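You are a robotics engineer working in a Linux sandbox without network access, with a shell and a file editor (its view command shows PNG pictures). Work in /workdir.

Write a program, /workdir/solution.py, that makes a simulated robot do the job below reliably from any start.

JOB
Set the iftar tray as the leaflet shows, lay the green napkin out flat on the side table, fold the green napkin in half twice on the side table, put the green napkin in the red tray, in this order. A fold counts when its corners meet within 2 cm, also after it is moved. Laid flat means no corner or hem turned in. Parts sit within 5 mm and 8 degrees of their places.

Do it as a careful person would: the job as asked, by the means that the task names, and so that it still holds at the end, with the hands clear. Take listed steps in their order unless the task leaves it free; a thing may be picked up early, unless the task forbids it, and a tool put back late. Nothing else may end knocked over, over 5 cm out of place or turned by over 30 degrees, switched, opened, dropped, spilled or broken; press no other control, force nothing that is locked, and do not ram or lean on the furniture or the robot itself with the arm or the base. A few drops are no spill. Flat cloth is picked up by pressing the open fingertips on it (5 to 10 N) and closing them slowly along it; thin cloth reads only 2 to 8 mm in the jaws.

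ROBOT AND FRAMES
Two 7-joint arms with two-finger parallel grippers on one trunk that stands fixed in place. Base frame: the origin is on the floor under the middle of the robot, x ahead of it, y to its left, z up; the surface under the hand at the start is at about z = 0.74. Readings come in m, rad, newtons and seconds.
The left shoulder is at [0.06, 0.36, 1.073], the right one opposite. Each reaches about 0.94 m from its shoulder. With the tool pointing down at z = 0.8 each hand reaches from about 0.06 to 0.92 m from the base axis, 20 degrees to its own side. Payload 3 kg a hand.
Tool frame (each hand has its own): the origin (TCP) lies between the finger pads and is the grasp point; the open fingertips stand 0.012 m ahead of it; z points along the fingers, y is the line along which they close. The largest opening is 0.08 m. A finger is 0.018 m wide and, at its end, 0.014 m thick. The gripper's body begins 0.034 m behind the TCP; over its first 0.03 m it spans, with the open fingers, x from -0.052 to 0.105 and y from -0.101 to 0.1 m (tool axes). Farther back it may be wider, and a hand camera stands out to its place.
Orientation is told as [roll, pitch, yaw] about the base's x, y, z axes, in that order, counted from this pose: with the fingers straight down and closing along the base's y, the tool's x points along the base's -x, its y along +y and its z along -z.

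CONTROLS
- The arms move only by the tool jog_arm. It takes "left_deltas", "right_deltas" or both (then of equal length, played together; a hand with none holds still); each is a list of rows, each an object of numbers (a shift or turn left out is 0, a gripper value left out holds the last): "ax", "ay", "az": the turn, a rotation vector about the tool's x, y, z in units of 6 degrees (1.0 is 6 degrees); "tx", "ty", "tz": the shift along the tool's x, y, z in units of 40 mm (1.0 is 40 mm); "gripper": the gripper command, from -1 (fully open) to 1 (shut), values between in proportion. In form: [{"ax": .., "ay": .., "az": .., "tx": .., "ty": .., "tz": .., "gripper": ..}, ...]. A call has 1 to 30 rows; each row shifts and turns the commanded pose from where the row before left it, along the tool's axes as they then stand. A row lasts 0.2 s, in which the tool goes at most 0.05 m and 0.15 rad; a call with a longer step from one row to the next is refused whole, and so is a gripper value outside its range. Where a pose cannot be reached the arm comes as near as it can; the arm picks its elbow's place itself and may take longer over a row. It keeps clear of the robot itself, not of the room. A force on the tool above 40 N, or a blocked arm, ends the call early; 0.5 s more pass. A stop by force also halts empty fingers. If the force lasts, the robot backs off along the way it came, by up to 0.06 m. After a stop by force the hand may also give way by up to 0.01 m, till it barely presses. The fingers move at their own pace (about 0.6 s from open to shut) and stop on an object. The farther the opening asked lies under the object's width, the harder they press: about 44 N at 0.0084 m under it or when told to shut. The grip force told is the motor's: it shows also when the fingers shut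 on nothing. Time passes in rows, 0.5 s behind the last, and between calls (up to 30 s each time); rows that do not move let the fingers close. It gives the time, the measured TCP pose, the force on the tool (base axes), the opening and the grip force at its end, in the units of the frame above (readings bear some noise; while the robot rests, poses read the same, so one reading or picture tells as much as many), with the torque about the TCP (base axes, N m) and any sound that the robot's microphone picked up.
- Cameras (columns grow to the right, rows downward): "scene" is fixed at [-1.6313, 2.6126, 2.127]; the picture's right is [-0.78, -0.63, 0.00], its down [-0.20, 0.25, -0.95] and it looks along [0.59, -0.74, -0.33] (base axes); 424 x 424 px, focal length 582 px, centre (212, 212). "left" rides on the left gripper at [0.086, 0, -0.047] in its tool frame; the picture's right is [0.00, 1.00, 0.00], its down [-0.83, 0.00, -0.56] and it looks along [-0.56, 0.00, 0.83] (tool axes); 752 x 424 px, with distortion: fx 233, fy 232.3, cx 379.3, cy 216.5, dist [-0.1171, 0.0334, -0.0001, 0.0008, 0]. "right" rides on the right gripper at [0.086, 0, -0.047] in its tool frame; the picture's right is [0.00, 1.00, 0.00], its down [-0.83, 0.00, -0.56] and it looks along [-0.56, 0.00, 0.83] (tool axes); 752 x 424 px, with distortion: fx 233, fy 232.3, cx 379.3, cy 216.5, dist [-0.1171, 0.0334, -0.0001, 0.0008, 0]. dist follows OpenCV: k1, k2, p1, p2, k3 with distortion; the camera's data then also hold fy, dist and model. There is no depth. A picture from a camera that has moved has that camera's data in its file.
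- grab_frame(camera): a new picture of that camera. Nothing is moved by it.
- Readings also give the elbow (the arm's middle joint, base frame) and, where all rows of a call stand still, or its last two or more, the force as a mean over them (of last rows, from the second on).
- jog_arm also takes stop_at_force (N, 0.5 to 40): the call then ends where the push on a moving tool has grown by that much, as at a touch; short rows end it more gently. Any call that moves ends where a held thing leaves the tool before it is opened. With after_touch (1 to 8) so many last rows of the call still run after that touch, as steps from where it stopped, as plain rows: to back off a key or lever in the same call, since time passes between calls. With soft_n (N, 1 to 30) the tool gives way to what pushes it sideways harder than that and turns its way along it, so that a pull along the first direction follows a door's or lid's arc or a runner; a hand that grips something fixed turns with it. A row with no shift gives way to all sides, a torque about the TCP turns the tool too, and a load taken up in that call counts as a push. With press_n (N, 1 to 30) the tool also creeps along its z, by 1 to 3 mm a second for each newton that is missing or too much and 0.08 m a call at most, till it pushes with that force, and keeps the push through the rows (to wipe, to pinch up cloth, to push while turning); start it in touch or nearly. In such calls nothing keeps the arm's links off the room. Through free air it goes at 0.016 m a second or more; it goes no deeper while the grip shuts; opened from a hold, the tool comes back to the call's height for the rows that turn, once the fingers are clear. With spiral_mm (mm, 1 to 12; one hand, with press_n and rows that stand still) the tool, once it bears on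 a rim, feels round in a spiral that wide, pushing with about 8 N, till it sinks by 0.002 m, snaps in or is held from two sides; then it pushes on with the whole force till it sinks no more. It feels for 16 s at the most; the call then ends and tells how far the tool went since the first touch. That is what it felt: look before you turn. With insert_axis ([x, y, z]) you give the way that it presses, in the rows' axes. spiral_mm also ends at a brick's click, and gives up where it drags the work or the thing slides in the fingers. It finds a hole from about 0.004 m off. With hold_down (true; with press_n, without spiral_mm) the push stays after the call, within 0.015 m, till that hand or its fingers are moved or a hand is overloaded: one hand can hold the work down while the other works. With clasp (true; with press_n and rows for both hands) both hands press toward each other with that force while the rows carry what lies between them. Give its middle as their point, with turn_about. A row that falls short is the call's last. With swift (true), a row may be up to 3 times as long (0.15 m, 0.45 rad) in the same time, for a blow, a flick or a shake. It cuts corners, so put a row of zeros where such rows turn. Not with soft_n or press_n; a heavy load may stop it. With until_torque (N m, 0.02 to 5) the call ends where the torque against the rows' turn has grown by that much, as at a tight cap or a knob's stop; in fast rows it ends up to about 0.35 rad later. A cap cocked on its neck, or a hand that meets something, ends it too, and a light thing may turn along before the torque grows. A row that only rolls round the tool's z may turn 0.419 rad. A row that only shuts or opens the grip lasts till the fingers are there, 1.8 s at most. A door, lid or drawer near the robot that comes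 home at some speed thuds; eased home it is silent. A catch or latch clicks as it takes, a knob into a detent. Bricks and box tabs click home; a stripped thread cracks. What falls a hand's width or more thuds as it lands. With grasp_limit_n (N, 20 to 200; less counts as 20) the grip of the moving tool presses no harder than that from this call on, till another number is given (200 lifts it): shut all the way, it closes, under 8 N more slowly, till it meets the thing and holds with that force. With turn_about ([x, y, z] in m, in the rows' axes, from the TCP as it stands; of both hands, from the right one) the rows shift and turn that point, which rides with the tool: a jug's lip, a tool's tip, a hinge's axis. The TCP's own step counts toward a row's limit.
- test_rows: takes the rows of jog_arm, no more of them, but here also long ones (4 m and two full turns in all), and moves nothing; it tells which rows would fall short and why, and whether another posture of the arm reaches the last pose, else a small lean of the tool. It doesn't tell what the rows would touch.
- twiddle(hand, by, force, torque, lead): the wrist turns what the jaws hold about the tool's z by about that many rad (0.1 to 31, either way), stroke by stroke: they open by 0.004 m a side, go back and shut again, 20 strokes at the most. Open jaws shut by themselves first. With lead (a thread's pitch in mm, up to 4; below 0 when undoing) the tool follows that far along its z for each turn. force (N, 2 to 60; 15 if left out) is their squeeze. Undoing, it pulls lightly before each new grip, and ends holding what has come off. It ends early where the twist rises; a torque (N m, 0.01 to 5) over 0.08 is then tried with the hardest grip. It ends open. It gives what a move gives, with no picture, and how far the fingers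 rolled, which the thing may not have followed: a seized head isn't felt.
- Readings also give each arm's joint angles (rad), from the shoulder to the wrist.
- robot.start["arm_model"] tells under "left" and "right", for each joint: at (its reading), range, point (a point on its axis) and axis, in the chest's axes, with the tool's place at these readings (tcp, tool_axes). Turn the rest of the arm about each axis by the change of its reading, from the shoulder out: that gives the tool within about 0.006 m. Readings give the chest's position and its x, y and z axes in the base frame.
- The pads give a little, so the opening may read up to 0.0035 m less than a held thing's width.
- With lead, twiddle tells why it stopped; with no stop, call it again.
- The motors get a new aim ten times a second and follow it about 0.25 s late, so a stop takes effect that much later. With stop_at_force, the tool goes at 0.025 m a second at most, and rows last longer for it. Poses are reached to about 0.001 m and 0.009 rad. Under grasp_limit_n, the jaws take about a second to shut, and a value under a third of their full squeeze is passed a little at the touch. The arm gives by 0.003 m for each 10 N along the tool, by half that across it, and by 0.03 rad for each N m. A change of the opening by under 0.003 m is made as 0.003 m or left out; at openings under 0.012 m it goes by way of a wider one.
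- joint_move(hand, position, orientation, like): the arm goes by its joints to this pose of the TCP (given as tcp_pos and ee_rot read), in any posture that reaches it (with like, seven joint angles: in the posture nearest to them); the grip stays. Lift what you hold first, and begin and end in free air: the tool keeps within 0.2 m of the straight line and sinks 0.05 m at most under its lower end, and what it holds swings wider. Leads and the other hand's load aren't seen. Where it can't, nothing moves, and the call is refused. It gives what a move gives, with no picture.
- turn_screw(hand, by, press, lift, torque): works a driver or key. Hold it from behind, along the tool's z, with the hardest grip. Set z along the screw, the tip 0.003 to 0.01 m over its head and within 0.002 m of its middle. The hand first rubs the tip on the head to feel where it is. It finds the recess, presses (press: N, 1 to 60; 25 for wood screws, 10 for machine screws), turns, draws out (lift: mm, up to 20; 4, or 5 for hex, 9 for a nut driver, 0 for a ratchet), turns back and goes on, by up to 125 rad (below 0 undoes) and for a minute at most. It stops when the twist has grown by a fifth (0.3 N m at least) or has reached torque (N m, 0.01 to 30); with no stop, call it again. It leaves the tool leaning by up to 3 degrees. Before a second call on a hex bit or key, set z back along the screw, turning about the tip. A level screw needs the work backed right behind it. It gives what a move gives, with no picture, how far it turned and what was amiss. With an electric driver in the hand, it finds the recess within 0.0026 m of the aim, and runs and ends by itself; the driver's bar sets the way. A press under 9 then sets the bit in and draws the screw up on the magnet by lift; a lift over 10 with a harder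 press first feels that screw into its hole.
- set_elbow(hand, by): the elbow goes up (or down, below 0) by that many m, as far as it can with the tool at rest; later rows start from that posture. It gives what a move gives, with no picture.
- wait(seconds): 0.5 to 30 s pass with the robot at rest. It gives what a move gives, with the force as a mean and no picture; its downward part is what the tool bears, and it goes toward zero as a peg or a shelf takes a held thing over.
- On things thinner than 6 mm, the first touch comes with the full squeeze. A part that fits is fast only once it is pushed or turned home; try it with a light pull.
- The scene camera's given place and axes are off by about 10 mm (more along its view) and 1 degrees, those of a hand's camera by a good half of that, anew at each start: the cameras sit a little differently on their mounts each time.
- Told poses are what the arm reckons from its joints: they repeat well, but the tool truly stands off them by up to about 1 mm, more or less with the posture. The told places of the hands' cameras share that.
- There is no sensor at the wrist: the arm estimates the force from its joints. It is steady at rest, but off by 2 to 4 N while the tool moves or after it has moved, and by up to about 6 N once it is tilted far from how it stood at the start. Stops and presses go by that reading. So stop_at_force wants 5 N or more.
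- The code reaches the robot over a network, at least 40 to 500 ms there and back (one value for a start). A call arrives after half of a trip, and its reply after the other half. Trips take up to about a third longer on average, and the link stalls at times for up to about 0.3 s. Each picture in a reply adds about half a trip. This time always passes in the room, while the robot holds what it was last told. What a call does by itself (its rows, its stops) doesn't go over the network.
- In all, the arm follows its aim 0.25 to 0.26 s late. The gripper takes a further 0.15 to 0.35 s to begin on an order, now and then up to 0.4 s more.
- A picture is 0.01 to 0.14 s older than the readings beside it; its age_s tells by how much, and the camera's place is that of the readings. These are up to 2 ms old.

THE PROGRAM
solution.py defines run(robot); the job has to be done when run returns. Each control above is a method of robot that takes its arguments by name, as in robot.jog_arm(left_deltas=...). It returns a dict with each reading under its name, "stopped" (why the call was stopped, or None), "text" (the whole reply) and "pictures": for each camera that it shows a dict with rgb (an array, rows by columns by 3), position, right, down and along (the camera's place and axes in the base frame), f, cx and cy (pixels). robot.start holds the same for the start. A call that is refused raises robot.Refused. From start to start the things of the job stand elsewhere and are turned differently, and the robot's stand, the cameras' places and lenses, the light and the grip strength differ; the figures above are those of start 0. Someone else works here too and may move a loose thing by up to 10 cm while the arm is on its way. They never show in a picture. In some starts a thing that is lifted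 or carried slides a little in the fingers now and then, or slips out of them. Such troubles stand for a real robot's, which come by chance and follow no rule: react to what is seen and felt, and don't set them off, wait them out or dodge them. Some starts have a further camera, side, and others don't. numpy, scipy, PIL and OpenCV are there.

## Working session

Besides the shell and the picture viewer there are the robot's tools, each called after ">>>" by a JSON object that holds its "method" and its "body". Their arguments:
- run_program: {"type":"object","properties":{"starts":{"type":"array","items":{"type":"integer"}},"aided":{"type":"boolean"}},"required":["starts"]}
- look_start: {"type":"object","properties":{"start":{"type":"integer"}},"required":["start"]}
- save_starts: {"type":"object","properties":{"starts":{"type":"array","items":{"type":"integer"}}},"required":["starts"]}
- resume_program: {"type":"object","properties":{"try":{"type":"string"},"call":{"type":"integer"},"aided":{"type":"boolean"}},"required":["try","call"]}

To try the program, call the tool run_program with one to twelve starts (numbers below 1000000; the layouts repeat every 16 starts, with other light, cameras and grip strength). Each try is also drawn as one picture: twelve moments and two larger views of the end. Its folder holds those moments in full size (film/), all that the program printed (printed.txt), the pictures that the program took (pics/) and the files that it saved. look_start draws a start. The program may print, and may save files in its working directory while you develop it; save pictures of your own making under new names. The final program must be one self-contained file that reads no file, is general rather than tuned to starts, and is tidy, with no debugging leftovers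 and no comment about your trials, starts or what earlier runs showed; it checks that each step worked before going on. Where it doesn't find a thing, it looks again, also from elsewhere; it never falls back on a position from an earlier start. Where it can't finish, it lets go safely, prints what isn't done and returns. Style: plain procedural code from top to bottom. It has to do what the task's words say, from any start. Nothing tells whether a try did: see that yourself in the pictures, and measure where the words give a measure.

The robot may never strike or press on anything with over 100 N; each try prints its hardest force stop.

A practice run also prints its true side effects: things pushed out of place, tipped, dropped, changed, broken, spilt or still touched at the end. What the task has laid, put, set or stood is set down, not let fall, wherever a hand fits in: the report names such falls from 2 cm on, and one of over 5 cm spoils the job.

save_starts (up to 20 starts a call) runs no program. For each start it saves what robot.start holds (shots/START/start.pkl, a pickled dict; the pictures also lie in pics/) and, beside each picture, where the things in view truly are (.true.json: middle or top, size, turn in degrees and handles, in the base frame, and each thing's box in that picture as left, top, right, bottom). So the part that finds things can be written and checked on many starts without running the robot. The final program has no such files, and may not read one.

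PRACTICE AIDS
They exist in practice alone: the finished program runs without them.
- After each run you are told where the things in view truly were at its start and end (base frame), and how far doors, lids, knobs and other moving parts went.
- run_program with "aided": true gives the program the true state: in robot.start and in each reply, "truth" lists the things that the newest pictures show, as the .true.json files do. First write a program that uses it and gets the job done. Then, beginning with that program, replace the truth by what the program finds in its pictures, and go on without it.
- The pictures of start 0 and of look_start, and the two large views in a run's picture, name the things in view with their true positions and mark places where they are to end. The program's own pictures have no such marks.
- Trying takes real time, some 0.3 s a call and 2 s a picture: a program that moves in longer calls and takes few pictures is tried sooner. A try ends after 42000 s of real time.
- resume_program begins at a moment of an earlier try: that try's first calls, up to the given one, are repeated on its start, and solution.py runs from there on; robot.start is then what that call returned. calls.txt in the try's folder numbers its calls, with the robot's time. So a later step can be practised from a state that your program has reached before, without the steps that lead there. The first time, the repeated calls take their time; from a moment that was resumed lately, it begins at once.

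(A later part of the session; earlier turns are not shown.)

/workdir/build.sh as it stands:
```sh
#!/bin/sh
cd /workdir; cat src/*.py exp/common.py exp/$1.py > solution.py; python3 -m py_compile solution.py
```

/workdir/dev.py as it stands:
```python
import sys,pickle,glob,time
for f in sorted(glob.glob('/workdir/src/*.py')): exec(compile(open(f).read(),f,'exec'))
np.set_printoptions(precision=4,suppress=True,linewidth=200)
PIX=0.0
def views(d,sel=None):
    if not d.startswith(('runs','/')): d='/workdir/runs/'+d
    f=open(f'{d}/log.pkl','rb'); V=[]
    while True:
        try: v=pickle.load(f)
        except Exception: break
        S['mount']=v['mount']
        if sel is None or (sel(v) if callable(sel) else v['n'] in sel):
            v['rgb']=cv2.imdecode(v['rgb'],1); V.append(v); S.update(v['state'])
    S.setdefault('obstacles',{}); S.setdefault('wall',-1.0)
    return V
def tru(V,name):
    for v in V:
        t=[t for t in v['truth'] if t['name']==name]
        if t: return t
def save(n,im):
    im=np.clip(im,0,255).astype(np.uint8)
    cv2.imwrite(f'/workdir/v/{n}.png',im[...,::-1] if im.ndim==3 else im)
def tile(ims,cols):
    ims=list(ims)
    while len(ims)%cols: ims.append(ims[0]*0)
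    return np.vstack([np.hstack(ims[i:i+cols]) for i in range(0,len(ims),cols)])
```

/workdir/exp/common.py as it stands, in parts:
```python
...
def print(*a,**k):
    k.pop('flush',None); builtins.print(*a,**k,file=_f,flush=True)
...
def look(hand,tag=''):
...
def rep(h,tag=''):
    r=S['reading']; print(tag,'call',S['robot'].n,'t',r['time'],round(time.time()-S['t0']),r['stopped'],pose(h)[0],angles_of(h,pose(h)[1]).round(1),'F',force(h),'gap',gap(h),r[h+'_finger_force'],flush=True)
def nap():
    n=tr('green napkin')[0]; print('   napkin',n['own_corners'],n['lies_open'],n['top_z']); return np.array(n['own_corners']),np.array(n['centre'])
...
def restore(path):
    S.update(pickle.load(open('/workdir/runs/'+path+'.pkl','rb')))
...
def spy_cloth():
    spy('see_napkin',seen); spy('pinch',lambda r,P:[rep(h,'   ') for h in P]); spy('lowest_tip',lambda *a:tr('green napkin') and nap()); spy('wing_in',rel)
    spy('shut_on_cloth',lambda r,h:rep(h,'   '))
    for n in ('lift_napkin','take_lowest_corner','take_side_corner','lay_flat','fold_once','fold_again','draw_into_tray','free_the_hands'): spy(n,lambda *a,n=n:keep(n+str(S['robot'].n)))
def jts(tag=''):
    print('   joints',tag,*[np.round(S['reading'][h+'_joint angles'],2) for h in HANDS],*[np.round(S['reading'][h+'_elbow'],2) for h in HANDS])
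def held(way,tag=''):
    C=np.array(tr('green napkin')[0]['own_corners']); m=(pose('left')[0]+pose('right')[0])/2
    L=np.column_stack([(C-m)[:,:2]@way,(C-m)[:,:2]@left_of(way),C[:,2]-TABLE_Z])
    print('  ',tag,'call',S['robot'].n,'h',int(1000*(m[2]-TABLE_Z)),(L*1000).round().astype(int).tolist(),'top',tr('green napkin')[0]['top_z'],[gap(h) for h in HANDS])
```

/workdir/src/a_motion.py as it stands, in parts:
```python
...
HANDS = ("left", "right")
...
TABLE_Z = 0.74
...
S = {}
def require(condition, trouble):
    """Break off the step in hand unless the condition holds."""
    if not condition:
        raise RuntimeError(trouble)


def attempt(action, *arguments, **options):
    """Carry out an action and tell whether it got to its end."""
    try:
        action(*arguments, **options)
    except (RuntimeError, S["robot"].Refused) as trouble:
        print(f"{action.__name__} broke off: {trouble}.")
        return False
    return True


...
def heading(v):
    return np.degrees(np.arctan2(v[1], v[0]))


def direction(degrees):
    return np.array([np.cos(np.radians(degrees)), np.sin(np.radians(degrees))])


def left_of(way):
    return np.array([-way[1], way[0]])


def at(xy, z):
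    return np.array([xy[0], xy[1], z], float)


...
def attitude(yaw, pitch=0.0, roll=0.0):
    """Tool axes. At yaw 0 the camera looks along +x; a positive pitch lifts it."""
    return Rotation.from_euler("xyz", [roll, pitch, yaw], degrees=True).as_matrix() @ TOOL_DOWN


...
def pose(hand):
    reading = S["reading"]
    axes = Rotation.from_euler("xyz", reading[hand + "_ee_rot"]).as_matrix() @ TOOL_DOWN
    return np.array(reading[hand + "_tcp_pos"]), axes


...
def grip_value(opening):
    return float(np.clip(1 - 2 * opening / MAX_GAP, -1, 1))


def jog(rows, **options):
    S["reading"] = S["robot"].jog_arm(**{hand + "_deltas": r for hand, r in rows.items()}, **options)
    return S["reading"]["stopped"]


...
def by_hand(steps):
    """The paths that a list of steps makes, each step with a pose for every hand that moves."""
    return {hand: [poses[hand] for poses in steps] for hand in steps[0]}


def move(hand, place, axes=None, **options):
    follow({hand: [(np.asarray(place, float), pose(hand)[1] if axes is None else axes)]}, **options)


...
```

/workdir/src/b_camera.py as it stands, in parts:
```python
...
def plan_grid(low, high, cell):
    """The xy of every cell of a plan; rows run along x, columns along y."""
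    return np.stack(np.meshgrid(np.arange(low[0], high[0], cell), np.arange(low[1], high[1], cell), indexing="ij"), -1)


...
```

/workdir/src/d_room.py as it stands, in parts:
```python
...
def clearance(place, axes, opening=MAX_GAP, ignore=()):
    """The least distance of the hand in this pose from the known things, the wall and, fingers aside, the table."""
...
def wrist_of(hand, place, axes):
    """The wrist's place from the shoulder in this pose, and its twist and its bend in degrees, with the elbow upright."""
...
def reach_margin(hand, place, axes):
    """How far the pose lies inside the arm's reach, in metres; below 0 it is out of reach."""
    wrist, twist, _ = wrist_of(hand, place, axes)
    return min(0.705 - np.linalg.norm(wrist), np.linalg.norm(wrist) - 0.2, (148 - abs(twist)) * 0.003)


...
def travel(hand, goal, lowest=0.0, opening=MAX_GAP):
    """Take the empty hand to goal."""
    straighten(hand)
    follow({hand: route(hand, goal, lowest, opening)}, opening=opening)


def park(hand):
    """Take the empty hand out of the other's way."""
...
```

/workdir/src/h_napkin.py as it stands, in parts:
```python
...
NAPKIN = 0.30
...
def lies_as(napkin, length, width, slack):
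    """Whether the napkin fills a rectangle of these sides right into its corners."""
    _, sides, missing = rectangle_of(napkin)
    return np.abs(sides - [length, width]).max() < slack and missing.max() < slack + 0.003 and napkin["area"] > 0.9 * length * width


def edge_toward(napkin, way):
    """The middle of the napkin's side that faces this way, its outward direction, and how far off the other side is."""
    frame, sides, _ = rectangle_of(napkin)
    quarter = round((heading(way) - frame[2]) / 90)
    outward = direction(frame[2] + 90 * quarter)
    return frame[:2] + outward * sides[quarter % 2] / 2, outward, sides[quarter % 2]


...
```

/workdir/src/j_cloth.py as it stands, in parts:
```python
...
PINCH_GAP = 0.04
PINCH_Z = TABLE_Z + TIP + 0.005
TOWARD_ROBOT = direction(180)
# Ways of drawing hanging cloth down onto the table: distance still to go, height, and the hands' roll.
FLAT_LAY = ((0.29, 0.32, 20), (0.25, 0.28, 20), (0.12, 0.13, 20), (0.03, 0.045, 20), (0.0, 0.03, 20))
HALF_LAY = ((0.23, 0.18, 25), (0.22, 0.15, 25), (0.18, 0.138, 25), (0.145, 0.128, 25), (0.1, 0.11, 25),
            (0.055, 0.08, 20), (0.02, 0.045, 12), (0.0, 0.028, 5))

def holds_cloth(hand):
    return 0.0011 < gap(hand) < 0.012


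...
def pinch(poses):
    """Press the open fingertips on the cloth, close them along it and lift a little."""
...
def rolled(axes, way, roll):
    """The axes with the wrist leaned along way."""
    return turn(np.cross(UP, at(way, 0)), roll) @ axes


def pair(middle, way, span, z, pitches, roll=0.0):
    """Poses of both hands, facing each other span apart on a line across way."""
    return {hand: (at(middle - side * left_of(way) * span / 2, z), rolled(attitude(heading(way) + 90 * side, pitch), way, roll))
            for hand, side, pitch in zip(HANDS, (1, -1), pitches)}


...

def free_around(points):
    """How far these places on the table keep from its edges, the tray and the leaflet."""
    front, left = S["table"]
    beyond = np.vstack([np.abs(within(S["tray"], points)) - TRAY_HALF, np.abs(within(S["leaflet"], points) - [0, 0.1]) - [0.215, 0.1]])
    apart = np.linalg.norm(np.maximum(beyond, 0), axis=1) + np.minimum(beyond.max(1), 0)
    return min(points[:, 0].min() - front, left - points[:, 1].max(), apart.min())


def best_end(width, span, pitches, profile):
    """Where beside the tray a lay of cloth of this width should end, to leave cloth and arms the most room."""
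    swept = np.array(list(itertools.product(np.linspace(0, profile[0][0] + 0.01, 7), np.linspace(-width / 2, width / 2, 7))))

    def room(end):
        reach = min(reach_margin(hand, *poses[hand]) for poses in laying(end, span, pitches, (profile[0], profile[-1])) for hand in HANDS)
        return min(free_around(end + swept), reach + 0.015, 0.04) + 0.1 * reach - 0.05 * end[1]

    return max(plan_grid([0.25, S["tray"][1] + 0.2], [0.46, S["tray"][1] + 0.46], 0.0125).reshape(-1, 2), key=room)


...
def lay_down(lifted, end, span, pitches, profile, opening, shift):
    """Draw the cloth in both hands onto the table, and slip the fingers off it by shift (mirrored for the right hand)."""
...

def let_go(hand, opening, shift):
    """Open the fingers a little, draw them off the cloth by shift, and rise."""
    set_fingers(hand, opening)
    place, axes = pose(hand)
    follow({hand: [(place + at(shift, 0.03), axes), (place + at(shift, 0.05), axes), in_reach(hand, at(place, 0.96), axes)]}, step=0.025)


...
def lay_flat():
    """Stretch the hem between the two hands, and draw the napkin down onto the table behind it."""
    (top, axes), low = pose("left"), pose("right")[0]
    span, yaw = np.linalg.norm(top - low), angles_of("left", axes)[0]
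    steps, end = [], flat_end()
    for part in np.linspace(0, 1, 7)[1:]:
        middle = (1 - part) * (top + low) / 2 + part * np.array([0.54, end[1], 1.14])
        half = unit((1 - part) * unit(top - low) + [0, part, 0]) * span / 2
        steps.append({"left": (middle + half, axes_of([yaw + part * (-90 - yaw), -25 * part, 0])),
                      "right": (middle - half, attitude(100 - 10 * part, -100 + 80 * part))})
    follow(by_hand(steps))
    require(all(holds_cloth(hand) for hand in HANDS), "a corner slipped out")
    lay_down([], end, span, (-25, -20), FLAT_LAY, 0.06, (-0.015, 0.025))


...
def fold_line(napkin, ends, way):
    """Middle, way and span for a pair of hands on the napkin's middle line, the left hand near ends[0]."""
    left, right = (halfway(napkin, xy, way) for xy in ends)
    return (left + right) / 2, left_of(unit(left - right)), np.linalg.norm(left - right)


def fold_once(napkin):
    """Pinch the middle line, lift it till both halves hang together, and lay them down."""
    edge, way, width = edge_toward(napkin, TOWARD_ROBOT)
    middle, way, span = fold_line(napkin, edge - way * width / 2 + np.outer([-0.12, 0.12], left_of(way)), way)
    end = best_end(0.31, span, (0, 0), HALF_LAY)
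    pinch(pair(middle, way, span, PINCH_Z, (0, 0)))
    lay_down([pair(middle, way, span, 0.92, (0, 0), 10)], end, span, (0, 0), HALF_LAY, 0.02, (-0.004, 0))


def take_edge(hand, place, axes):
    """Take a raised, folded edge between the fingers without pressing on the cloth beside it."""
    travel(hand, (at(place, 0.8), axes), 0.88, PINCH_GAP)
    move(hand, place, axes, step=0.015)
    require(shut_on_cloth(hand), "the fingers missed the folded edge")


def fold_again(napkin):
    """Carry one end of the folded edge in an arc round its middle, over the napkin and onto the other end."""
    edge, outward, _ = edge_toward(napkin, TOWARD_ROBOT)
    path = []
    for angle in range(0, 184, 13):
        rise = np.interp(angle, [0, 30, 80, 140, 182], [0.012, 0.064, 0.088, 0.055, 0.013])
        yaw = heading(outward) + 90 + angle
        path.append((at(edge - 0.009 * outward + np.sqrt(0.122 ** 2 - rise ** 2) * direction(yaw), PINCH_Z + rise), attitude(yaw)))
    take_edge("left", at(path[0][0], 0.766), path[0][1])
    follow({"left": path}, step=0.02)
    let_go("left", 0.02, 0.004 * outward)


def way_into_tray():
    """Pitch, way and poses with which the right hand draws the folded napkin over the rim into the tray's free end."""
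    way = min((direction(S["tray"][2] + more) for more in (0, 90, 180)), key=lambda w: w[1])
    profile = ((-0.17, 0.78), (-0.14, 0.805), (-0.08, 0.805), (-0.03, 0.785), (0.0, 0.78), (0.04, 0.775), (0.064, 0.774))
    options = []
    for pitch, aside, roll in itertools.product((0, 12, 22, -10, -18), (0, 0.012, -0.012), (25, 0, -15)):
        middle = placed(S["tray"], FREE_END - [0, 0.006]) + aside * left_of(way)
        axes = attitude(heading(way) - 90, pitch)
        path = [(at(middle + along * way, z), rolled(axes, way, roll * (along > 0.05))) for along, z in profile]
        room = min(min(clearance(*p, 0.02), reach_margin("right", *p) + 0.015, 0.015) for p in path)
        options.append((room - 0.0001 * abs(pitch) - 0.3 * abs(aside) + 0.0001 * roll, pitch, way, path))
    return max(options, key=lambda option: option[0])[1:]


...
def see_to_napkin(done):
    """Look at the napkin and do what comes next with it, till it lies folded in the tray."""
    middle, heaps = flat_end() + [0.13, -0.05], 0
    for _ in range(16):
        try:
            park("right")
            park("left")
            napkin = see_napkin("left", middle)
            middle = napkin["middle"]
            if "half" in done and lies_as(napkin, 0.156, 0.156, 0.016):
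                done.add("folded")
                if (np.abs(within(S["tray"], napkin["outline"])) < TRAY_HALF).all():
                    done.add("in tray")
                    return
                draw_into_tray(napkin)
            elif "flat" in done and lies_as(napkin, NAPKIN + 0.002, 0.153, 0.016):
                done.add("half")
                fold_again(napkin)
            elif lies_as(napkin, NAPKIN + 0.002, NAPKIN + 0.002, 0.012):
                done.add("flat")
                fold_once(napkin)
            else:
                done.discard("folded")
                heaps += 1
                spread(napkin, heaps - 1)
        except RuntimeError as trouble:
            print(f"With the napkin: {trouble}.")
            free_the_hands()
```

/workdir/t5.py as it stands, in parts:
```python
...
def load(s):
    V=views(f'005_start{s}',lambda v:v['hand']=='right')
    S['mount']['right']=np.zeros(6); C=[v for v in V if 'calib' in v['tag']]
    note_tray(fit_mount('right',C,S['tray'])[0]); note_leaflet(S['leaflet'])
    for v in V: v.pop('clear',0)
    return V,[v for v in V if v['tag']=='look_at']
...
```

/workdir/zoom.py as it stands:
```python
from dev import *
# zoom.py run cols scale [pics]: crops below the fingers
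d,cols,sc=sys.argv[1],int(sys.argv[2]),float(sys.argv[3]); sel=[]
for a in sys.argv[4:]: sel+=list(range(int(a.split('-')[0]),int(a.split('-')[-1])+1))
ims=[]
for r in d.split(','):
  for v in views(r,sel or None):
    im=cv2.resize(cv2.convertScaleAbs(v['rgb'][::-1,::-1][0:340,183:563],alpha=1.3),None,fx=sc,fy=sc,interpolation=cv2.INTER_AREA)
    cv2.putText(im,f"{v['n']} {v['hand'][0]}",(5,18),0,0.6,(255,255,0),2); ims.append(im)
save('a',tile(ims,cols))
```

```bash
cd /workdir && cat src/e_parts.py; cat exp/e5.py; cat t5.py
```

```text
# ---------------------------------------------------------------- finding the parts

# A part is known by a point on its axis and that axis: the middle of the rim for the coaster, the bowl
# and the glass, the middle of the disc for the cover, the middle for a date.
RADIUS = {"coaster": 0.0297, "bowl": 0.0417, "glass": 0.029, "cover": 0.031, "date": 0.009}
HEIGHT = {"coaster": 0.016, "bowl": 0.025, "glass": 0.088, "cover": 0.009, "date": 0.0087}    # of that point
GLASS_FOOT_RADIUS = 0.024
GLASS_SLOPE = np.arctan2(RADIUS["glass"] - GLASS_FOOT_RADIUS, HEIGHT["glass"])
KNOB_RADIUS = 0.007
KNOB_TOP = 0.024       # above the cover's disc
DATE_LENGTH = 0.036
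BOARD_Z = 0.75


def line_maps(view):
    """For eight directions, how clearly an edge or a thin line runs that way through each pixel."""
    if "lines" not in view:
        rgb = view["rgb"].astype(np.float32)
        rows, columns = np.mgrid[-7:8, -7:8]
        energy = []
        for angle in np.arange(8) * np.pi / 8:
            along = columns * np.cos(angle) + rows * np.sin(angle)
            across = rows * np.cos(angle) - columns * np.sin(angle)
            bell = np.exp(-along ** 2 / 14 - across ** 2 / 2.2)
            kernels = [shape * bell - bell * (shape * bell).sum() / bell.sum() for shape in (across, across ** 2)]
            energy.append(np.sqrt(sum(cv2.filter2D(channel, -1, kernel / np.linalg.norm(kernel)) ** 2 for kernel in kernels
                                      for channel in (rgb.mean(2), 0.4 * (rgb[..., 0] - rgb[..., 2])))))
        energy = np.array(energy)
        usual = energy.mean(0)
        scale = 1.5 * np.median(usual) + 0.7 * cv2.GaussianBlur(usual, (0, 0), 5) + 0.7 * energy.max(0) + 1.0
        view["lines"] = ((energy - usual) / scale * clear_pixels(view)).astype(np.float16)
    return view["lines"]


def crosswise(axis, hint):
    """Two unit vectors across each axis, the first also across hint."""
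    first = np.cross(axis, hint)
    first /= np.linalg.norm(first, axis=-1, keepdims=True) + 1e-12
    return first, np.cross(axis, first)


def loop(centre, first, second, count):
    spokes = circle(count)[np.r_[:count, 0]]
    return centre[:, None] + spokes[:, :1] * first[:, None] + spokes[:, 1:] * second[:, None]


def outlines(kind, centre, axis, eye):
    """The curves by which a part shows from eye, for a stack of its possible poses."""
    if kind == "date":
        def stretch(v, factor):
            return v + axis * (v * axis).sum(1, keepdims=True) * (factor - 1)
        factor = DATE_LENGTH / 2 / RADIUS[kind]
        sight = stretch(eye - centre, 1 / factor)
        first, second = crosswise(sight / np.linalg.norm(sight, axis=1, keepdims=True), axis)
        return [loop(centre, stretch(first, factor) * RADIUS[kind], stretch(second, factor) * RADIUS[kind], 24)]
    first, second = crosswise(axis, eye - centre)
    radius = RADIUS[kind] - (0.0 if kind == "cover" else 0.0007)
    curves = [loop(centre, first * radius, second * radius, 20 if kind == "glass" else 36)]
    if kind == "cover":
        curves.append(loop(centre + KNOB_TOP * axis, first * KNOB_RADIUS, second * KNOB_RADIUS, 12))
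    if kind == "glass":
        foot = centre - HEIGHT[kind] * axis
        curves.append(loop(foot, first * GLASS_FOOT_RADIUS, second * GLASS_FOOT_RADIUS, 14))
        curves += [np.linspace(foot + side * first * GLASS_FOOT_RADIUS, centre + side * first * radius, 11, axis=1) for side in (-1, 1)]
    return curves


def outline_match(views, kind, centre, axis):
    """How well each pose's outlines lie on lines in the views, from about 0 to 1."""
    total, seen = np.zeros(len(centre)), np.zeros(len(centre))
    for view in views:
        curves = [project(view, curve) for curve in outlines(kind, centre, axis, camera_pose(view)[0])]
        middle = np.concatenate([(c[:, 1:] + c[:, :-1]) / 2 for c in curves], 1)
        way = np.concatenate([c[:, 1:] - c[:, :-1] for c in curves], 1)
        layer = np.round(np.arctan2(way[..., 1], way[..., 0]) * 8 / np.pi).astype(int) % 8
        maps = line_maps(view)
        middle = np.clip(middle, 0, np.array(maps.shape[:0:-1]) - 1.001)
        (column, row), (u, v) = np.moveaxis(middle.astype(int), -1, 0), np.moveaxis(middle % 1, -1, 0)
        total += ((maps[layer, row, column] * (1 - u) + maps[layer, row, column + 1] * u) * (1 - v)
                  + (maps[layer, row + 1, column] * (1 - u) + maps[layer, row + 1, column + 1] * u) * v).mean(1)
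        seen += clear_pixels(view)[row, column].mean(1)
    return total / np.maximum(seen, max(0.8, 0.6 * len(views)))


def refine(views, part, shift=0.004, lean=0.1, rise=None):
    """The pose near the part's that matches the views best."""
    random = np.random.default_rng(0)
    mean = np.r_[part["centre"], part["axis"]]
    spread = np.diag([shift, shift, shift if rise is None else rise, lean, lean, lean]) ** 2
    for _ in range(9):
        tries = random.multivariate_normal(mean, spread, 240)
        tries[:, 3:] /= np.linalg.norm(tries[:, 3:], axis=1, keepdims=True)
        match = outline_match(views, part["kind"], tries[:, :3], tries[:, 3:])
        best = tries[np.argsort(-match)[:20]]
        mean, spread = best.mean(0), 0.8 * np.cov(best.T) + 0.2 * spread
    return dict(part, centre=mean[:3], axis=unit(mean[3:]), match=float(match.max()))


def best_of(views, kind, centre, axis):
    axis = np.broadcast_to(axis, centre.shape)
    match = np.concatenate([outline_match(views, kind, centre[i:i + 2000], axis[i:i + 2000]) for i in range(0, len(centre), 2000)])
    return {"kind": kind, "centre": centre[match.argmax()], "axis": axis[match.argmax()], "match": float(match.max())}


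def colour_at(views, centre, radius):
    """The median colour of a level disc over the views that see it."""
    points = raised(centre[:2] + circle(12)[None] * np.array([0.3, 0.65, 1.0])[:, None, None] * radius, centre[2])
    colours = [sample(view["rgb"], project(view, points))[sample(clear_pixels(view), project(view, points)) > 0] for view in views]
    colours = np.vstack(colours)
    return np.median(colours, 0) + 1.0 if len(colours) else np.zeros(3)


def is_yellow(rgb):
    r, g, b = np.moveaxis(rgb.astype(np.float32), -1, 0)
    return (g - b > 0.4 * r) & (r > g) & (r > 50)


def is_green(rgb):
    r, g, b = np.moveaxis(rgb.astype(np.float32), -1, 0)
    return (g - r > 0.2 * g + 2) & (g - b > 0.12 * g)


def has_its_colour(views, part):
    kind = part["kind"]
    colour = colour_at(views, part["centre"], RADIUS[kind] * 0.65)
    if kind == "date":
        return colour[0] > 1.4 * colour[1] and not is_yellow(colour)
    if kind == "cover":
        return bool(is_yellow(colour))
    return kind == "glass" or np.ptp(colour) < 0.33 * colour.max()


def over_views(views, grid, z, measure):
    """The mean over the views of a measure of their plans at height z, leaving out the one that gives most."""
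    layers = []
    for view in views:
        rgb, valid = plan_of(view, grid, z)
        layers.append(np.where(valid, measure(rgb, cv2.erode(valid.astype(np.float32), np.ones((5, 5)))), np.nan))
    count = np.isfinite(layers).sum(0)
    layers = np.nan_to_num(layers)
    return np.where(count > 1, (layers.sum(0) - 0.8 * layers.max(0)) / (count - 0.8), layers.sum(0) * (1 if len(views) == 1 else 0.3))


def roundness(rgb, valid, radius, cell):
    """For each cell of a plan, how much of a circle round it is an edge."""
    grey = cv2.GaussianBlur(np.log(rgb + 25), (0, 0), 0.7)
    slope = np.gradient(grey, axis=0) + 1j * np.gradient(grey, axis=1)
    doubled = (slope ** 2).sum(2)
    doubled *= valid / (np.abs(doubled) + 0.002)
    reach = int(radius / cell) + 4
    offset = np.add.outer(np.arange(-reach, reach + 1), 1j * np.arange(-reach, reach + 1))
    kernel = np.exp(-((np.abs(offset) * cell - radius) / 0.003) ** 2 + 2j * np.angle(offset))
    kernel /= np.abs(kernel).sum()
    return cv2.filter2D(doubled.real.copy(), -1, kernel.real.copy()) + cv2.filter2D(doubled.imag.copy(), -1, kernel.imag.copy())


def likely_spots(views, kind, low, high, count):
    """Places within the bounds where a level part of this kind may be."""
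    cell = 0.002
    grid = plan_grid(np.asarray(low) - 0.05, np.asarray(high) + 0.05, cell)
    z = 0.746 + HEIGHT[kind]

    def measure(rgb, valid):
        if kind == "cover":
            return cv2.GaussianBlur(is_yellow(rgb) * valid, (0, 0), 8)
        if kind == "date":
            light = cv2.GaussianBlur(np.log(rgb[..., 0] + rgb[..., 2] + 10), (0, 0), 1)
            dark = cv2.morphologyEx(light, cv2.MORPH_BLACKHAT, cv2.getStructuringElement(cv2.MORPH_ELLIPSE, (21, 21)))
            dark *= rgb[..., 0] > 1.3 * rgb[..., 1]
            return cv2.GaussianBlur(cv2.erode(dark, np.ones((4, 4))), (0, 0), 3)
        return roundness(rgb, valid, RADIUS[kind] - 0.001, cell)

    score = over_views(views, grid, z, measure) * ((grid > low) & (grid < high)).all(2) * off_leaflet(grid)
    return [at(grid[spot], z) for spot in peaks(score, count, 9)]


def off_leaflet(xy):
    across, back = np.moveaxis(within(S["leaflet"], xy), -1, 0)
    return (np.abs(across) > 0.21) | (back < 0)


def lying_glass_poses(spot, reach, step):
    """Rim centres and axes of a glass that lies on its side with its middle near spot."""
    middles = raised(plan_grid(spot[:2] - reach, spot[:2] + reach, step).reshape(-1, 2), spot[2])
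    axes = raised(circle(24) * np.cos(GLASS_SLOPE), np.sin(GLASS_SLOPE))
    middles, axes = np.repeat(middles, len(axes), 0), np.tile(axes, (len(middles), 1))
    return middles + axes * HEIGHT["glass"] / 2, axes


def lying_glass_spots(views, low, high, others, count):
    """Places where the views show lines that none of the other things accounts for."""
    grid = plan_grid(low, high, 0.002)
    z = TABLE_Z + 0.027
    free = off_leaflet(grid)
    for part in others:
        free &= np.linalg.norm(grid - part["centre"][:2], axis=2) > RADIUS[part["kind"]] + 0.02
    total, seen = 0.0, 0.5
    for view in views:
        pixels = project(view, raised(grid, z))
        rgb = cv2.GaussianBlur(view["rgb"].astype(np.float32), (0, 0), 1.5)
        tint = cv2.medianBlur((100 + 150 * (rgb[..., 0] - rgb[..., 2]) / (rgb.max(2) + 10)).clip(0, 255).astype(np.uint8), 9)
        plain = (cv2.morphologyEx(tint, cv2.MORPH_GRADIENT, np.ones((11, 11))) < 22) & (clear_pixels(view) > 0)
        plain = plain.astype(np.uint8)
        sheet = project(view, S["obstacles"]["leaflet"])
        cv2.fillConvexPoly(plain, cv2.convexHull(np.clip(sheet, -30, np.array(plain.shape[::-1]) + 30).astype(np.int32)), 0)
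        lines = np.maximum(line_maps(view).max(0).astype(np.float32) - 0.3, 0) * plain
        total = total + cv2.GaussianBlur(sample(lines, pixels) * free, (0, 0), 12)
        seen = seen + cv2.GaussianBlur(sample(clear_pixels(view), pixels).astype(np.float32), (0, 0), 12)
    return [at(grid[spot], z) for spot in peaks(total / seen * free, count, 25)]


def find_parts(views, kind, low, high, others=(), count=1):
    """Up to count parts of a kind within the bounds, best match first, none of them in the place of others."""
    found = []
    for spot in likely_spots(views, kind, low, high, 3 + 2 * count):
        part = {"kind": kind, "centre": spot, "axis": UP}
        if has_its_colour(views, part):
            if kind == "date":
                part = best_of(views, kind, np.tile(spot, (12, 1)), raised(circle(24)[:12], 0))
            found.append(refine(views, part, 0.003, 0.03 if kind == "glass" else 0.15))
    if kind == "glass" and max([part["match"] for part in found], default=0) < 0.4:
        for spot in lying_glass_spots(views, low, high, others, 3):
            found.append(refine(views, best_of(views, kind, *lying_glass_poses(spot, 0.039, 0.003)), 0.003, 0.06))
    kept = []
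    for part in sorted(found, key=lambda p: -p["match"]):
        apart = all(np.linalg.norm(middle_of(part) - middle_of(other)) > 0.7 * (RADIUS[kind] + RADIUS[other["kind"]])
                    for other in [*others, *kept])
        if apart and part["match"] > (0.16 if kind == "glass" else 0.28) and has_its_colour(views, part):
            kept.append(part)
    return kept[:count]


def middle_of(part):
    return part["centre"] - part["axis"] * (HEIGHT["glass"] / 2 if part["kind"] == "glass" else 0.0)


def tilt_of(part):
    """Degrees by which the part leans from the way it is to sit."""
    slope = np.degrees(np.arcsin(np.clip(part["axis"][2], -1, 1)))
    return abs(slope) if part["kind"] == "date" else 90 - slope
import os
def within_reach(hand, place, axes):
    outward = unit(at(place - SHOULDER[hand], 0))
    options=[turn(np.cross(outward, UP), lean) @ axes for lean in sorted(range(-45,46,3),key=abs)]
    return next((a for a in options if reach_margin(hand, place, a) > 0), axes)
def P(h,p,A): p=np.array(p,float); return (p,within_reach(h,p,A))
def pinch(h,xy,yaw,w,how,n=7):
    A=attitude(-80+wrap(yaw+80,180))
    follow({h:[P(h,at(xy,0.80),A)]},opening=w)
    follow({h:[P(h,at(xy,0.756),A)]},step=0.02)
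    if how=='fast': jog({h:[{}]*4+[{'gripper':1},{}]},press_n=n)
    if how=='limit': jog({h:[{}]*4+[{'gripper':1},{}]},press_n=n,grasp_limit_n=40)
    if how=='steps': jog({h:[{}]*4+[{'gripper':grip_value(o)} for o in np.arange(w-0.006,0.005,-0.006)]+[{'gripper':1},{}]},press_n=n)
    z=pose(h)[0][2]
    return z
def cloth(start):
    h='left'; tb=tr('side table')[0]['top']; Y=tb[1]+0.61-0.225; X=0.5
    C,N=nap(); c=C[3,:2]; d=unit(N[:2]-c)
    move('right',[0.45,Y-0.55,1.0],attitude(60))
    move(h,at(c,0.95))
    pinch(h,c+0.025*d,heading(d)+90,0.04,'steps'); rep(h)
    A=pose(h)[1]; A2=turn(UP,180-heading(d))@A
    follow({h:[P(h,at(pose(h)[0]+[-0.03,0.05,0],0.95),A),P(h,[0.4,Y,1.18],A2)]+[P(h,[x,Y,z],A2) for x,z in((0.42,1.14),(0.62,0.92),(0.75,0.8),(0.8,0.762))]},step=0.035); rep(h,'laid')
    set_fingers(h,0.04); move(h,pose(h)[0]+[0,0,0.1]); move(h,[0.55,Y,0.95]); look(h); nap()
    how,n={4:('fast',7),20:('limit',7),1:('steps',7),17:('fast',10)}[start]
    for mode,a,b,w in [('diag',.012,0,.03),('diag',.02,0,.02),('perp',.02,0,.02),('hem',.012,.012,.03),('hem',.02,.01,.024),('diag',.005,0,.03),('perp',.013,0,.016),('diag',.025,0,.04)]:
        C=np.array(tr('green napkin')[0]['own_corners']); c=C[1,:2]; d=unit(C[3,:2]-c)
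        if mode=='hem': u=direction(heading(d)+45); xy=c+a*u+b*direction(heading(d)-45); yaw=heading(u)+90
        else: xy=c+a*d; yaw=heading(d)+(90 if mode=='diag' else 0)
        z=pinch(h,xy,yaw,w,how,n); g=gap(h)
        move(h,at(xy+0.02*d,0.8),step=0.02); look(h,'test'); k=np.array(tr('green napkin')[0]['own_corners'][1])-pose(h)[0]
        print('TEST',how,n,mode,a,b,w,'z',z,'gap',g,gap(h),S['reading']['left_finger_force'],'corner out/side/z',np.round([-k[:2]@d,k[:2]@[-d[1],d[0]],k[2]],3),end=' ')
        move(h,at(xy,0.757),step=0.02); set_fingers(h,w); move(h,at(xy,0.83)); r=S['robot'].grab_frame(camera=h); _truth(r)
        print('after',np.round(np.array(tr('green napkin')[0]['own_corners'][1])-at(c,0.74),3))
def info(n):
    for t in tr(n): print('   ',n,t['centre'],t['yaw'],t['tilt'],'in tray',np.round(within(S['tray'],t['centre'][:2]),4))
def carry(n,p,A,w,q,B,w2,hover=0.02,zc=0.88,limit=25):
    h='right'; p=np.array(p); q=np.array(q)
    follow({h:[(at(p-0.06*A[:,2],max(zc,p[2]+0.06)),A),(p-0.045*A[:,2],A)]},opening=w); look(h,'over '+n)
    move(h,p,A,step=0.02); rep(h,'down'); set_fingers(h,0,grasp_limit_n=limit); rep(h,'shut')
    follow({h:[(at(p,zc),A),(at(q,zc),B),(q+[0,0,hover],B)]}); look(h,'hover '+n); rep(h); info(n)
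    move(h,q,B,step=0.007); rep(h,'set'); set_fingers(h,w2); follow({h:[(q-0.06*B[:,2],B),(at(q-0.06*B[:,2],max(zc,q[2]+0.06)),B)]},step=0.03); look(h,'after '+n); info(n)
def tray(start):
    h='right'; T=[t for t in tr('red tray') if 'centre' in t][0]; note_tray(np.r_[T['centre'][:2],T['yaw']])
    L=tr('iftar tray leaflet')[0]; note_leaflet(np.r_[placed(np.r_[L['centre'][:2],L['yaw']],[0,-0.096]),L['yaw']])
    park('left'); note_tray(calibrate(h)); F=S['tray']; G=placed(F,GLASS_RING); B=placed(F,BOWL_RING)
    c=lambda n:np.array(tr(n)[0]['centre']); A=attitude(90)
    move(h,at(pose(h)[0],0.98))
    if start==2:
        carry('steel coaster',c('steel coaster')+[0,0,0.007],A,0.08,at(G,0.744+0.015),A,0.075)
        carry('tea glass',c('tea glass')+[0,0,0.034],A,0.08,at(G,0.747+0.078),A,0.075,0.03,0.92)
        carry('glass cover',c('glass cover')+[0,0,0.012],A,0.04,at(G,0.835+0.023),A,0.04,0.02,0.9)
        move(h,[0.45,-0.4,0.95]); o=direction(F[2]+180); R=attitude(F[2]-90)
        carry('date bowl',at(c('date bowl')[:2]+0.039*o,0.75+0.026),R,0.03,at(B+0.039*o,0.744+0.026),R,0.02,0.02,0.92)
    else:
        g=tr('tea glass')[0]; hd=g['yaw']+90; E=placed(F,[0,-0.03])
        carry('tea glass',c('tea glass')+[0,0,0.006],attitude(hd),0.08,at(E,0.744+0.0265+0.006),attitude(hd),0.078,0.02,0.86)
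        g=tr('tea glass')[0]; hd=g['yaw']+90; ax=unit(at(direction(hd),0.057)); A=attitude(hd,55); R=turn(np.cross(ax,UP),86.7)
        carry('tea glass',c('tea glass')+ax*0.03,A,0.08,at(E+direction(hd)*0.05,0.744+0.074),R@A,0.078,0.02,0.88)
    keep('s')
def main(robot):
    start=int(os.getcwd().split('start')[-1])
    if start in (2,36): tray(start)
    else: cloth(start)
    if start==36:
        move('right',[0.45,-0.3,1.0],attitude(90,-45)); move('left',[0.45,0.08,1.0],attitude(70)); look('right','hand')
from dev import *
NAME={'cover':'glass cover','bowl':'date bowl','coaster':'steel coaster','date':'date','glass':'tea glass'}
MID={'cover':0.0075,'bowl':-0.0125,'coaster':-0.008,'date':0,'glass':-0.044}
def load(s):
    V=views(f'005_start{s}',lambda v:v['hand']=='right')
    S['mount']['right']=np.zeros(6); C=[v for v in V if 'calib' in v['tag']]
    note_tray(fit_mount('right',C,S['tray'])[0]); note_leaflet(S['leaflet'])
    for v in V: v.pop('clear',0)
    return V,[v for v in V if v['tag']=='look_at']
def show(p,V):
    k=p['kind']; m=p['centre']+p['axis']*MID[k]
    T=min([t for v in V for t in v['truth'] if t['name']==NAME[k]],key=lambda t:np.linalg.norm(m-t['centre']))
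    return f"{k[:4]} {p['match']:.2f} {np.round((m-T['centre'])*1000).astype(int)} {tilt_of(p):.0f}/{T['tilt']}"+(f" y{wrap(heading(p['axis'])-T['yaw']-(90 if k=='glass' else 0),180):.0f}" if k=='date' or tilt_of(p)>60 else '')
if __name__=='__main__':
  for s in (0,1,2,3,4,6,7,8,9,10,11,14):
    V,W=load(s); W=W[:3]; t=time.time()
    lo,hi=[0.22,S['tray'][1]-0.55],[0.88,S['tray'][1]+0.15]
    P=[]
    for k in NAME: P+=find_parts(W,k,lo,hi,P,4 if k=='date' else 2)
    print(s,round(time.time()-t,1),' | '.join(show(p,V) for p in P))
```

```bash
cd /workdir
python3 - <<'E'
import re
p='src/j_cloth.py'; s=open(p).read()
s=s.replace('''TOWARD_ROBOT = direction(180)
''','''TOWARD_ROBOT = direction(180)
# Stances of a pair of hands: the yaw against their way and the pitch, of the left and of the right one.
FACING = ((90, -25), (-90, -20))
ALIKE = ((-90, 0), (-90, 0))
''')
a=s.index('def pair('); b=s.index('def free_around')
s=s[:a]+'''def pair(middle, way, span, z, stance, roll=0.0):
    """Poses of both hands, span apart on a line across way."""
    return {hand: (at(middle - side * left_of(way) * span / 2, z), rolled(attitude(heading(way) + yaw, pitch), way, roll))
            for hand, side, (yaw, pitch) in zip(HANDS, (1, -1), stance)}


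def laying(end, span, stance, profile):
    """The steps of both hands along a profile, with less roll where an upright hand's wrist would have to bend back too far."""
    steps = []
    for back, height, most in profile:
        for roll in np.linspace(most, 0, 11):
            poses = pair(end - back * TOWARD_ROBOT, TOWARD_ROBOT, span, TABLE_Z + height, stance, roll)
            if stance == FACING or all(wrist_of(hand, *poses[hand])[2] > -17 for hand in HANDS):
                break
        steps.append(poses)
    return steps


'''+s[b:]
a=s.index('def best_end('); b=s.index('def let_go')
s=s[:a]+'''def best_end(width, span, stance, profile):
    """Where beside the tray a lay of cloth of this width should end, to leave cloth and arms the most room."""
    swept = np.array(list(itertools.product(np.linspace(0, profile[0][0] + 0.01, 7), np.linspace(-width / 2, width / 2, 7))))

    def room(end):
        steps = laying(end, span, stance, (profile[0], profile[-1])) + [pair(end + [0.05, 0], TOWARD_ROBOT, 0.24, PINCH_Z, ALIKE)]
        reach = min(reach_margin(hand, *poses[hand]) for poses in steps for hand in HANDS)
        return min(free_around(end + swept), reach + 0.015, 0.04) + 0.1 * reach - 0.05 * end[1]

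    def passes_tray(end):
        low = np.linspace(profile[-1], np.add(profile[-1], (0.18, 0, 0)), 7)
        return all(clearance(*poses["right"], PINCH_GAP) > 0.012 for poses in laying(end, span + 0.04, stance, low))

    ends = sorted(plan_grid([0.25, S["tray"][1] + 0.2], [0.46, S["tray"][1] + 0.46], 0.0125).reshape(-1, 2), key=room, reverse=True)
    return next(filter(passes_tray, ends), ends[0])


def flat_end():
    return best_end(0.32, 0.267, FACING, FLAT_LAY)


'''+s[b:]
s=s.replace('''    lay_down([], end, span, (-25, -20), FLAT_LAY, 0.06, (-0.015, 0.025))
''','''    follow(by_hand(laying(end, span, FACING, FLAT_LAY)), step=0.023)
    jog({hand: [{"gripper": grip_value(0.06)}] for hand in HANDS})
    follow(by_hand(laying(end, span + 0.05, FACING, ((-0.015, 0.06, 20), (-0.015, 0.08, 20), (0.05, 0.14, 0), (0.05, 0.24, 0)))), step=0.03)
''')
a=s.index('def fold_once('); b=s.index('def way_into_tray')
s=s[:a]+'''def fold_once(napkin):
    """Pinch the middle line, lift it till both halves hang together, and lay them down."""
    edge, way, width = edge_toward(napkin, TOWARD_ROBOT)
    middle, way, span = fold_line(napkin, edge - way * width / 2 + np.outer([-0.12, 0.12], left_of(way)), way)
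    end = best_end(0.31, span, ALIKE, HALF_LAY)
    pinch(pair(middle, way, span, PINCH_Z, ALIKE))
    follow(by_hand([pair(middle, way, span, 0.92, ALIKE, 10)] + laying(end, span, ALIKE, HALF_LAY)), step=0.023)
    require(all(holds_cloth(hand) for hand in HANDS), "the fold slipped out")


CARRY = [0, 0.053, 0.08, 0.045, 0.0]


def fold_again():
    """Carry the left hand's end of the folded edge in an arc over the napkin, to where the right hand let go of the other."""
    middle, radius = (pose("left")[0] + pose("right")[0]) / 2, np.linalg.norm(pose("left")[0] - pose("right")[0]) / 2
    let_go("right", 0.02, 0.004 * TOWARD_ROBOT)
    park("right")
    path = []
    for angle in range(10, 181, 10):
        rise = np.interp(angle, [0, 30, 80, 140, 180], CARRY)
        path.append((middle + at(np.sqrt(radius ** 2 - rise ** 2) * direction(90 - angle), rise), attitude(90 - angle)))
    follow({"left": path}, step=0.02)
    let_go("left", 0.02, 0.004 * TOWARD_ROBOT)


def take_edge(hand, place, axes):
    """Take a raised, folded edge between the fingers without pressing on the cloth beside it."""
    travel(hand, (at(place, 0.8), axes), 0.88, PINCH_GAP)
    move(hand, place, axes, step=0.015)
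    require(shut_on_cloth(hand), "the fingers missed the folded edge")


'''+s[b:]
s=s.replace('''            elif "flat" in done and lies_as(napkin, NAPKIN + 0.002, 0.153, 0.016):
                done.add("half")
                fold_again(napkin)
''','').replace('''                fold_once(napkin)
''','''                fold_once(napkin)
                fold_again()
''').replace('if "half" in done and','if "flat" in done and').replace('except RuntimeError as trouble:\n            print(f"With','except (RuntimeError, S["robot"].Refused) as trouble:\n            print(f"With')
open(p,'w').write(s)
E
cat > exp/e15.py <<'E'
class Enough(Exception): pass
def main(robot):
    global spread,follow,shut_on_cloth,free_the_hands,let_go
    restore('037_start3/lay_flat128'); spy_cloth()
    def spread(*a): raise Enough
    def free_the_hands(*a): raise Enough
    f0=follow; s0=shut_on_cloth; l0=let_go
    def follow(P,**k):
        if k.get('step')!=0.023: return f0(P,**k)
        f0(P,**k); held(TOWARD_ROBOT,'laid'); jts()
    def shut_on_cloth(h):
        look(h); r=s0(h); look(h); nap(); return r
    def let_go(h,*a):
        look(h); rep(h,'let go'); nap(); l0(h,*a)
    done=set(); see_to_napkin(done); print('DONE',done)
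E
./build.sh e15; grep -n "arm_model" -r kin.py | head -3; python3 -c "
import pickle;d=pickle.load(open('shots/0/start.pkl','rb'));m=d['arm_model']
for h in m:
  if isinstance(m[h],dict): print(h,[j['range'] for j in m[h]['joints']])"
```

```text
2:_st=pickle.load(open('/workdir/shots/0/start.pkl','rb')); AM=_st['arm_model']; CH=np.array([0,0,1.073])Traceback (most recent call last):
  File "<string>", line 4, in <module>
    if isinstance(m[h],dict): print(h,[j['range'] for j in m[h]['joints']])
                                                           ~~~~^^^^^^^^^^
KeyError: 'joints'
```

>>> {"method": "resume_program", "body": {"try": "037_start3", "call": 137, "aided": true}}

```text
start 3: the program ran to its end; ended at 265 s after 54 calls; force stops 0; side effects: napkin is still touched; picture: runs/066_start3/film.png
truly, at the start (base frame, m): red tray middle [0.422, -0.032, 0.748], turned 81.0 degrees; steel coaster middle [0.473, -0.321, 0.758], turned -86.0 degrees; tea glass middle [0.585, -0.429, 0.784], turned 171.0 degrees; glass cover middle [0.567, -0.225, 0.766], turned -114.0 degrees; date bowl middle [0.366, -0.252, 0.762], turned -86.0 degrees; date middle [0.482, -0.234, 0.759], turned -19.0 degrees; green napkin middle [0.476, 0.158, 0.759], its own corners [[0.447, 0.129, 0.741], [0.393, 0.172, 0.756], [0.443, 0.205, 0.754], [0.563, 0.099, 0.743]], 27% lying open; side table top [0.625, -0.065, 0.74], turned -90.0 degrees; red tray top [0.476, -0.041, 0.744], turned 81.0 degrees; iftar tray leaflet middle [0.801, -0.1, 0.873], turned -79.0 degrees; wooden board middle [0.446, -0.281, 0.745], turned -86.0 degrees
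truly, at the end (base frame, m): red tray middle [0.422, -0.032, 0.748], turned 81.0 degrees; steel coaster middle [0.473, -0.321, 0.758], turned -86.0 degrees; tea glass middle [0.585, -0.429, 0.784], turned 171.0 degrees; glass cover middle [0.567, -0.225, 0.766], turned -114.0 degrees; date bowl middle [0.366, -0.252, 0.762], turned -86.0 degrees; date middle [0.265, -0.238, 0.749], turned -84.0 degrees; date middle [0.482, -0.234, 0.759], turned -19.0 degrees; date middle [0.272, -0.334, 0.749], turned -85.0 degrees; green napkin middle [0.461, 0.2, 0.743], its own corners [[0.527, 0.125, 0.743], [0.538, 0.134, 0.744], [0.531, 0.127, 0.741], [0.532, 0.124, 0.741]], 26% lying open; side table top [0.625, -0.065, 0.74], turned -90.0 degrees; red tray top [0.476, -0.041, 0.744], turned 81.0 degrees; iftar tray leaflet middle [0.801, -0.1, 0.873], turned -79.0 degrees; wooden board middle [0.446, -0.281, 0.745], turned -86.0 degrees
```

```bash
cd /workdir; head -c 5000 runs/066_start3/log.txt; python3 zoom.py 066_start3 4 0.9
```

```text
  [pic 0 left call 9 t 187.8 see_to_napkin/see_napkin]
see_napkin call 9 t 187.8: left [0.505 0.318] -> {..}
   area 0.976 True [0.529 0.307 1.713] [305. 302.] [14.  3. 10.  4.]
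   napkin [[0.669, 0.462, 0.741], [0.366, 0.453, 0.741], [0.379, 0.153, 0.741], [0.683, 0.159, 0.741]] 0.98 0.748
   dist [300, 303, 303, 304, 423, 432]
pinch call 18 t 211.9: {..} -> None
    call 18 t 211.9 184 None [0.5183 0.4266 0.7754] [93.5 -0.1  0.4] F [-1.4  0.9  0.9] gap 0.0021 3.9
    call 18 t 211.9 184 None [0.532  0.1856 0.7721] [93.3  0.1 -0.2] F [-0.1  0.5 -2.9] gap 0.0018 30.7
   laid call 20 h 28 [[-136, -147, 2], [-134, -153, 1], [-132, 153, 1], [-133, 156, 1]] top 0.771 [0.0021, 0.0018]
   joints  [-0.2   0.29  0.12  2.89  0.22 -0.13  1.27] [ 0.67  0.72  0.32  1.91 -0.55  0.55 -0.18] [0.23 0.38 1.35] [ 0.25 -0.17  1.26]
fold_once call 20 t 218.4: {..} -> None
  [pic 1 right call 21 t 218.4 see_to_napkin/fold_again/let_go]
let go call 21 t 218.4 271 None [0.4001 0.1612 0.7691] [90.  -0.1 -4.8] F [ 0.8 -0.2 -1.9] gap 0.0018 31.4
   napkin [[0.536, 0.428, 0.742], [0.534, 0.434, 0.741], [0.532, 0.128, 0.741], [0.533, 0.125, 0.741]] 0.48 0.771
  [pic 2 left call 33 t 236.9 see_to_napkin/fold_again/let_go]
let go call 33 t 236.9 483 None [0.4007 0.162  0.7686] [-89.6   0.1   0.2] F [0.2 0.9 0.7] gap 0.0021 4.4
   napkin [[0.527, 0.125, 0.743], [0.538, 0.134, 0.744], [0.53, 0.127, 0.741], [0.531, 0.124, 0.741]] 0.27 0.769
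fold_again call 36 t 240.8: -> None
  [pic 3 left call 45 t 251.6 see_to_napkin/see_napkin]
see_napkin call 45 t 251.6: left [0.5304 0.3077] -> {..}
   area 0.254 True [ 0.459  0.201 90.   ] [157. 156.] [6. 9. 8. 7.]
   napkin [[0.527, 0.126, 0.743], [0.538, 0.134, 0.744], [0.531, 0.127, 0.741], [0.532, 0.124, 0.741]] 0.26 0.761
   dist [3, 4, 5, 10, 12, 13]
  [pic 4 right call 52 t 262.6 see_to_napkin/draw_into_tray/take_edge/shut_on_cloth]
shut_on_cloth call 53 t 264.6: right -> False
    call 53 t 264.6 595 None [0.4595 0.1291 0.7569] [179.8   0.    0.2] F [ 2.2 -0.8 -1.4] gap 0.0 23.6
  [pic 5 right call 54 t 264.6 see_to_napkin/draw_into_tray/take_edge/shut_on_cloth]
   napkin [[0.527, 0.125, 0.743], [0.538, 0.134, 0.744], [0.531, 0.127, 0.741], [0.532, 0.124, 0.741]] 0.26 0.761
With the napkin: the fingers missed the folded edge.
EXC Enough() [('main', 1501), ('see_to_napkin', 1402), ('free_the_hands', 1492)]
```

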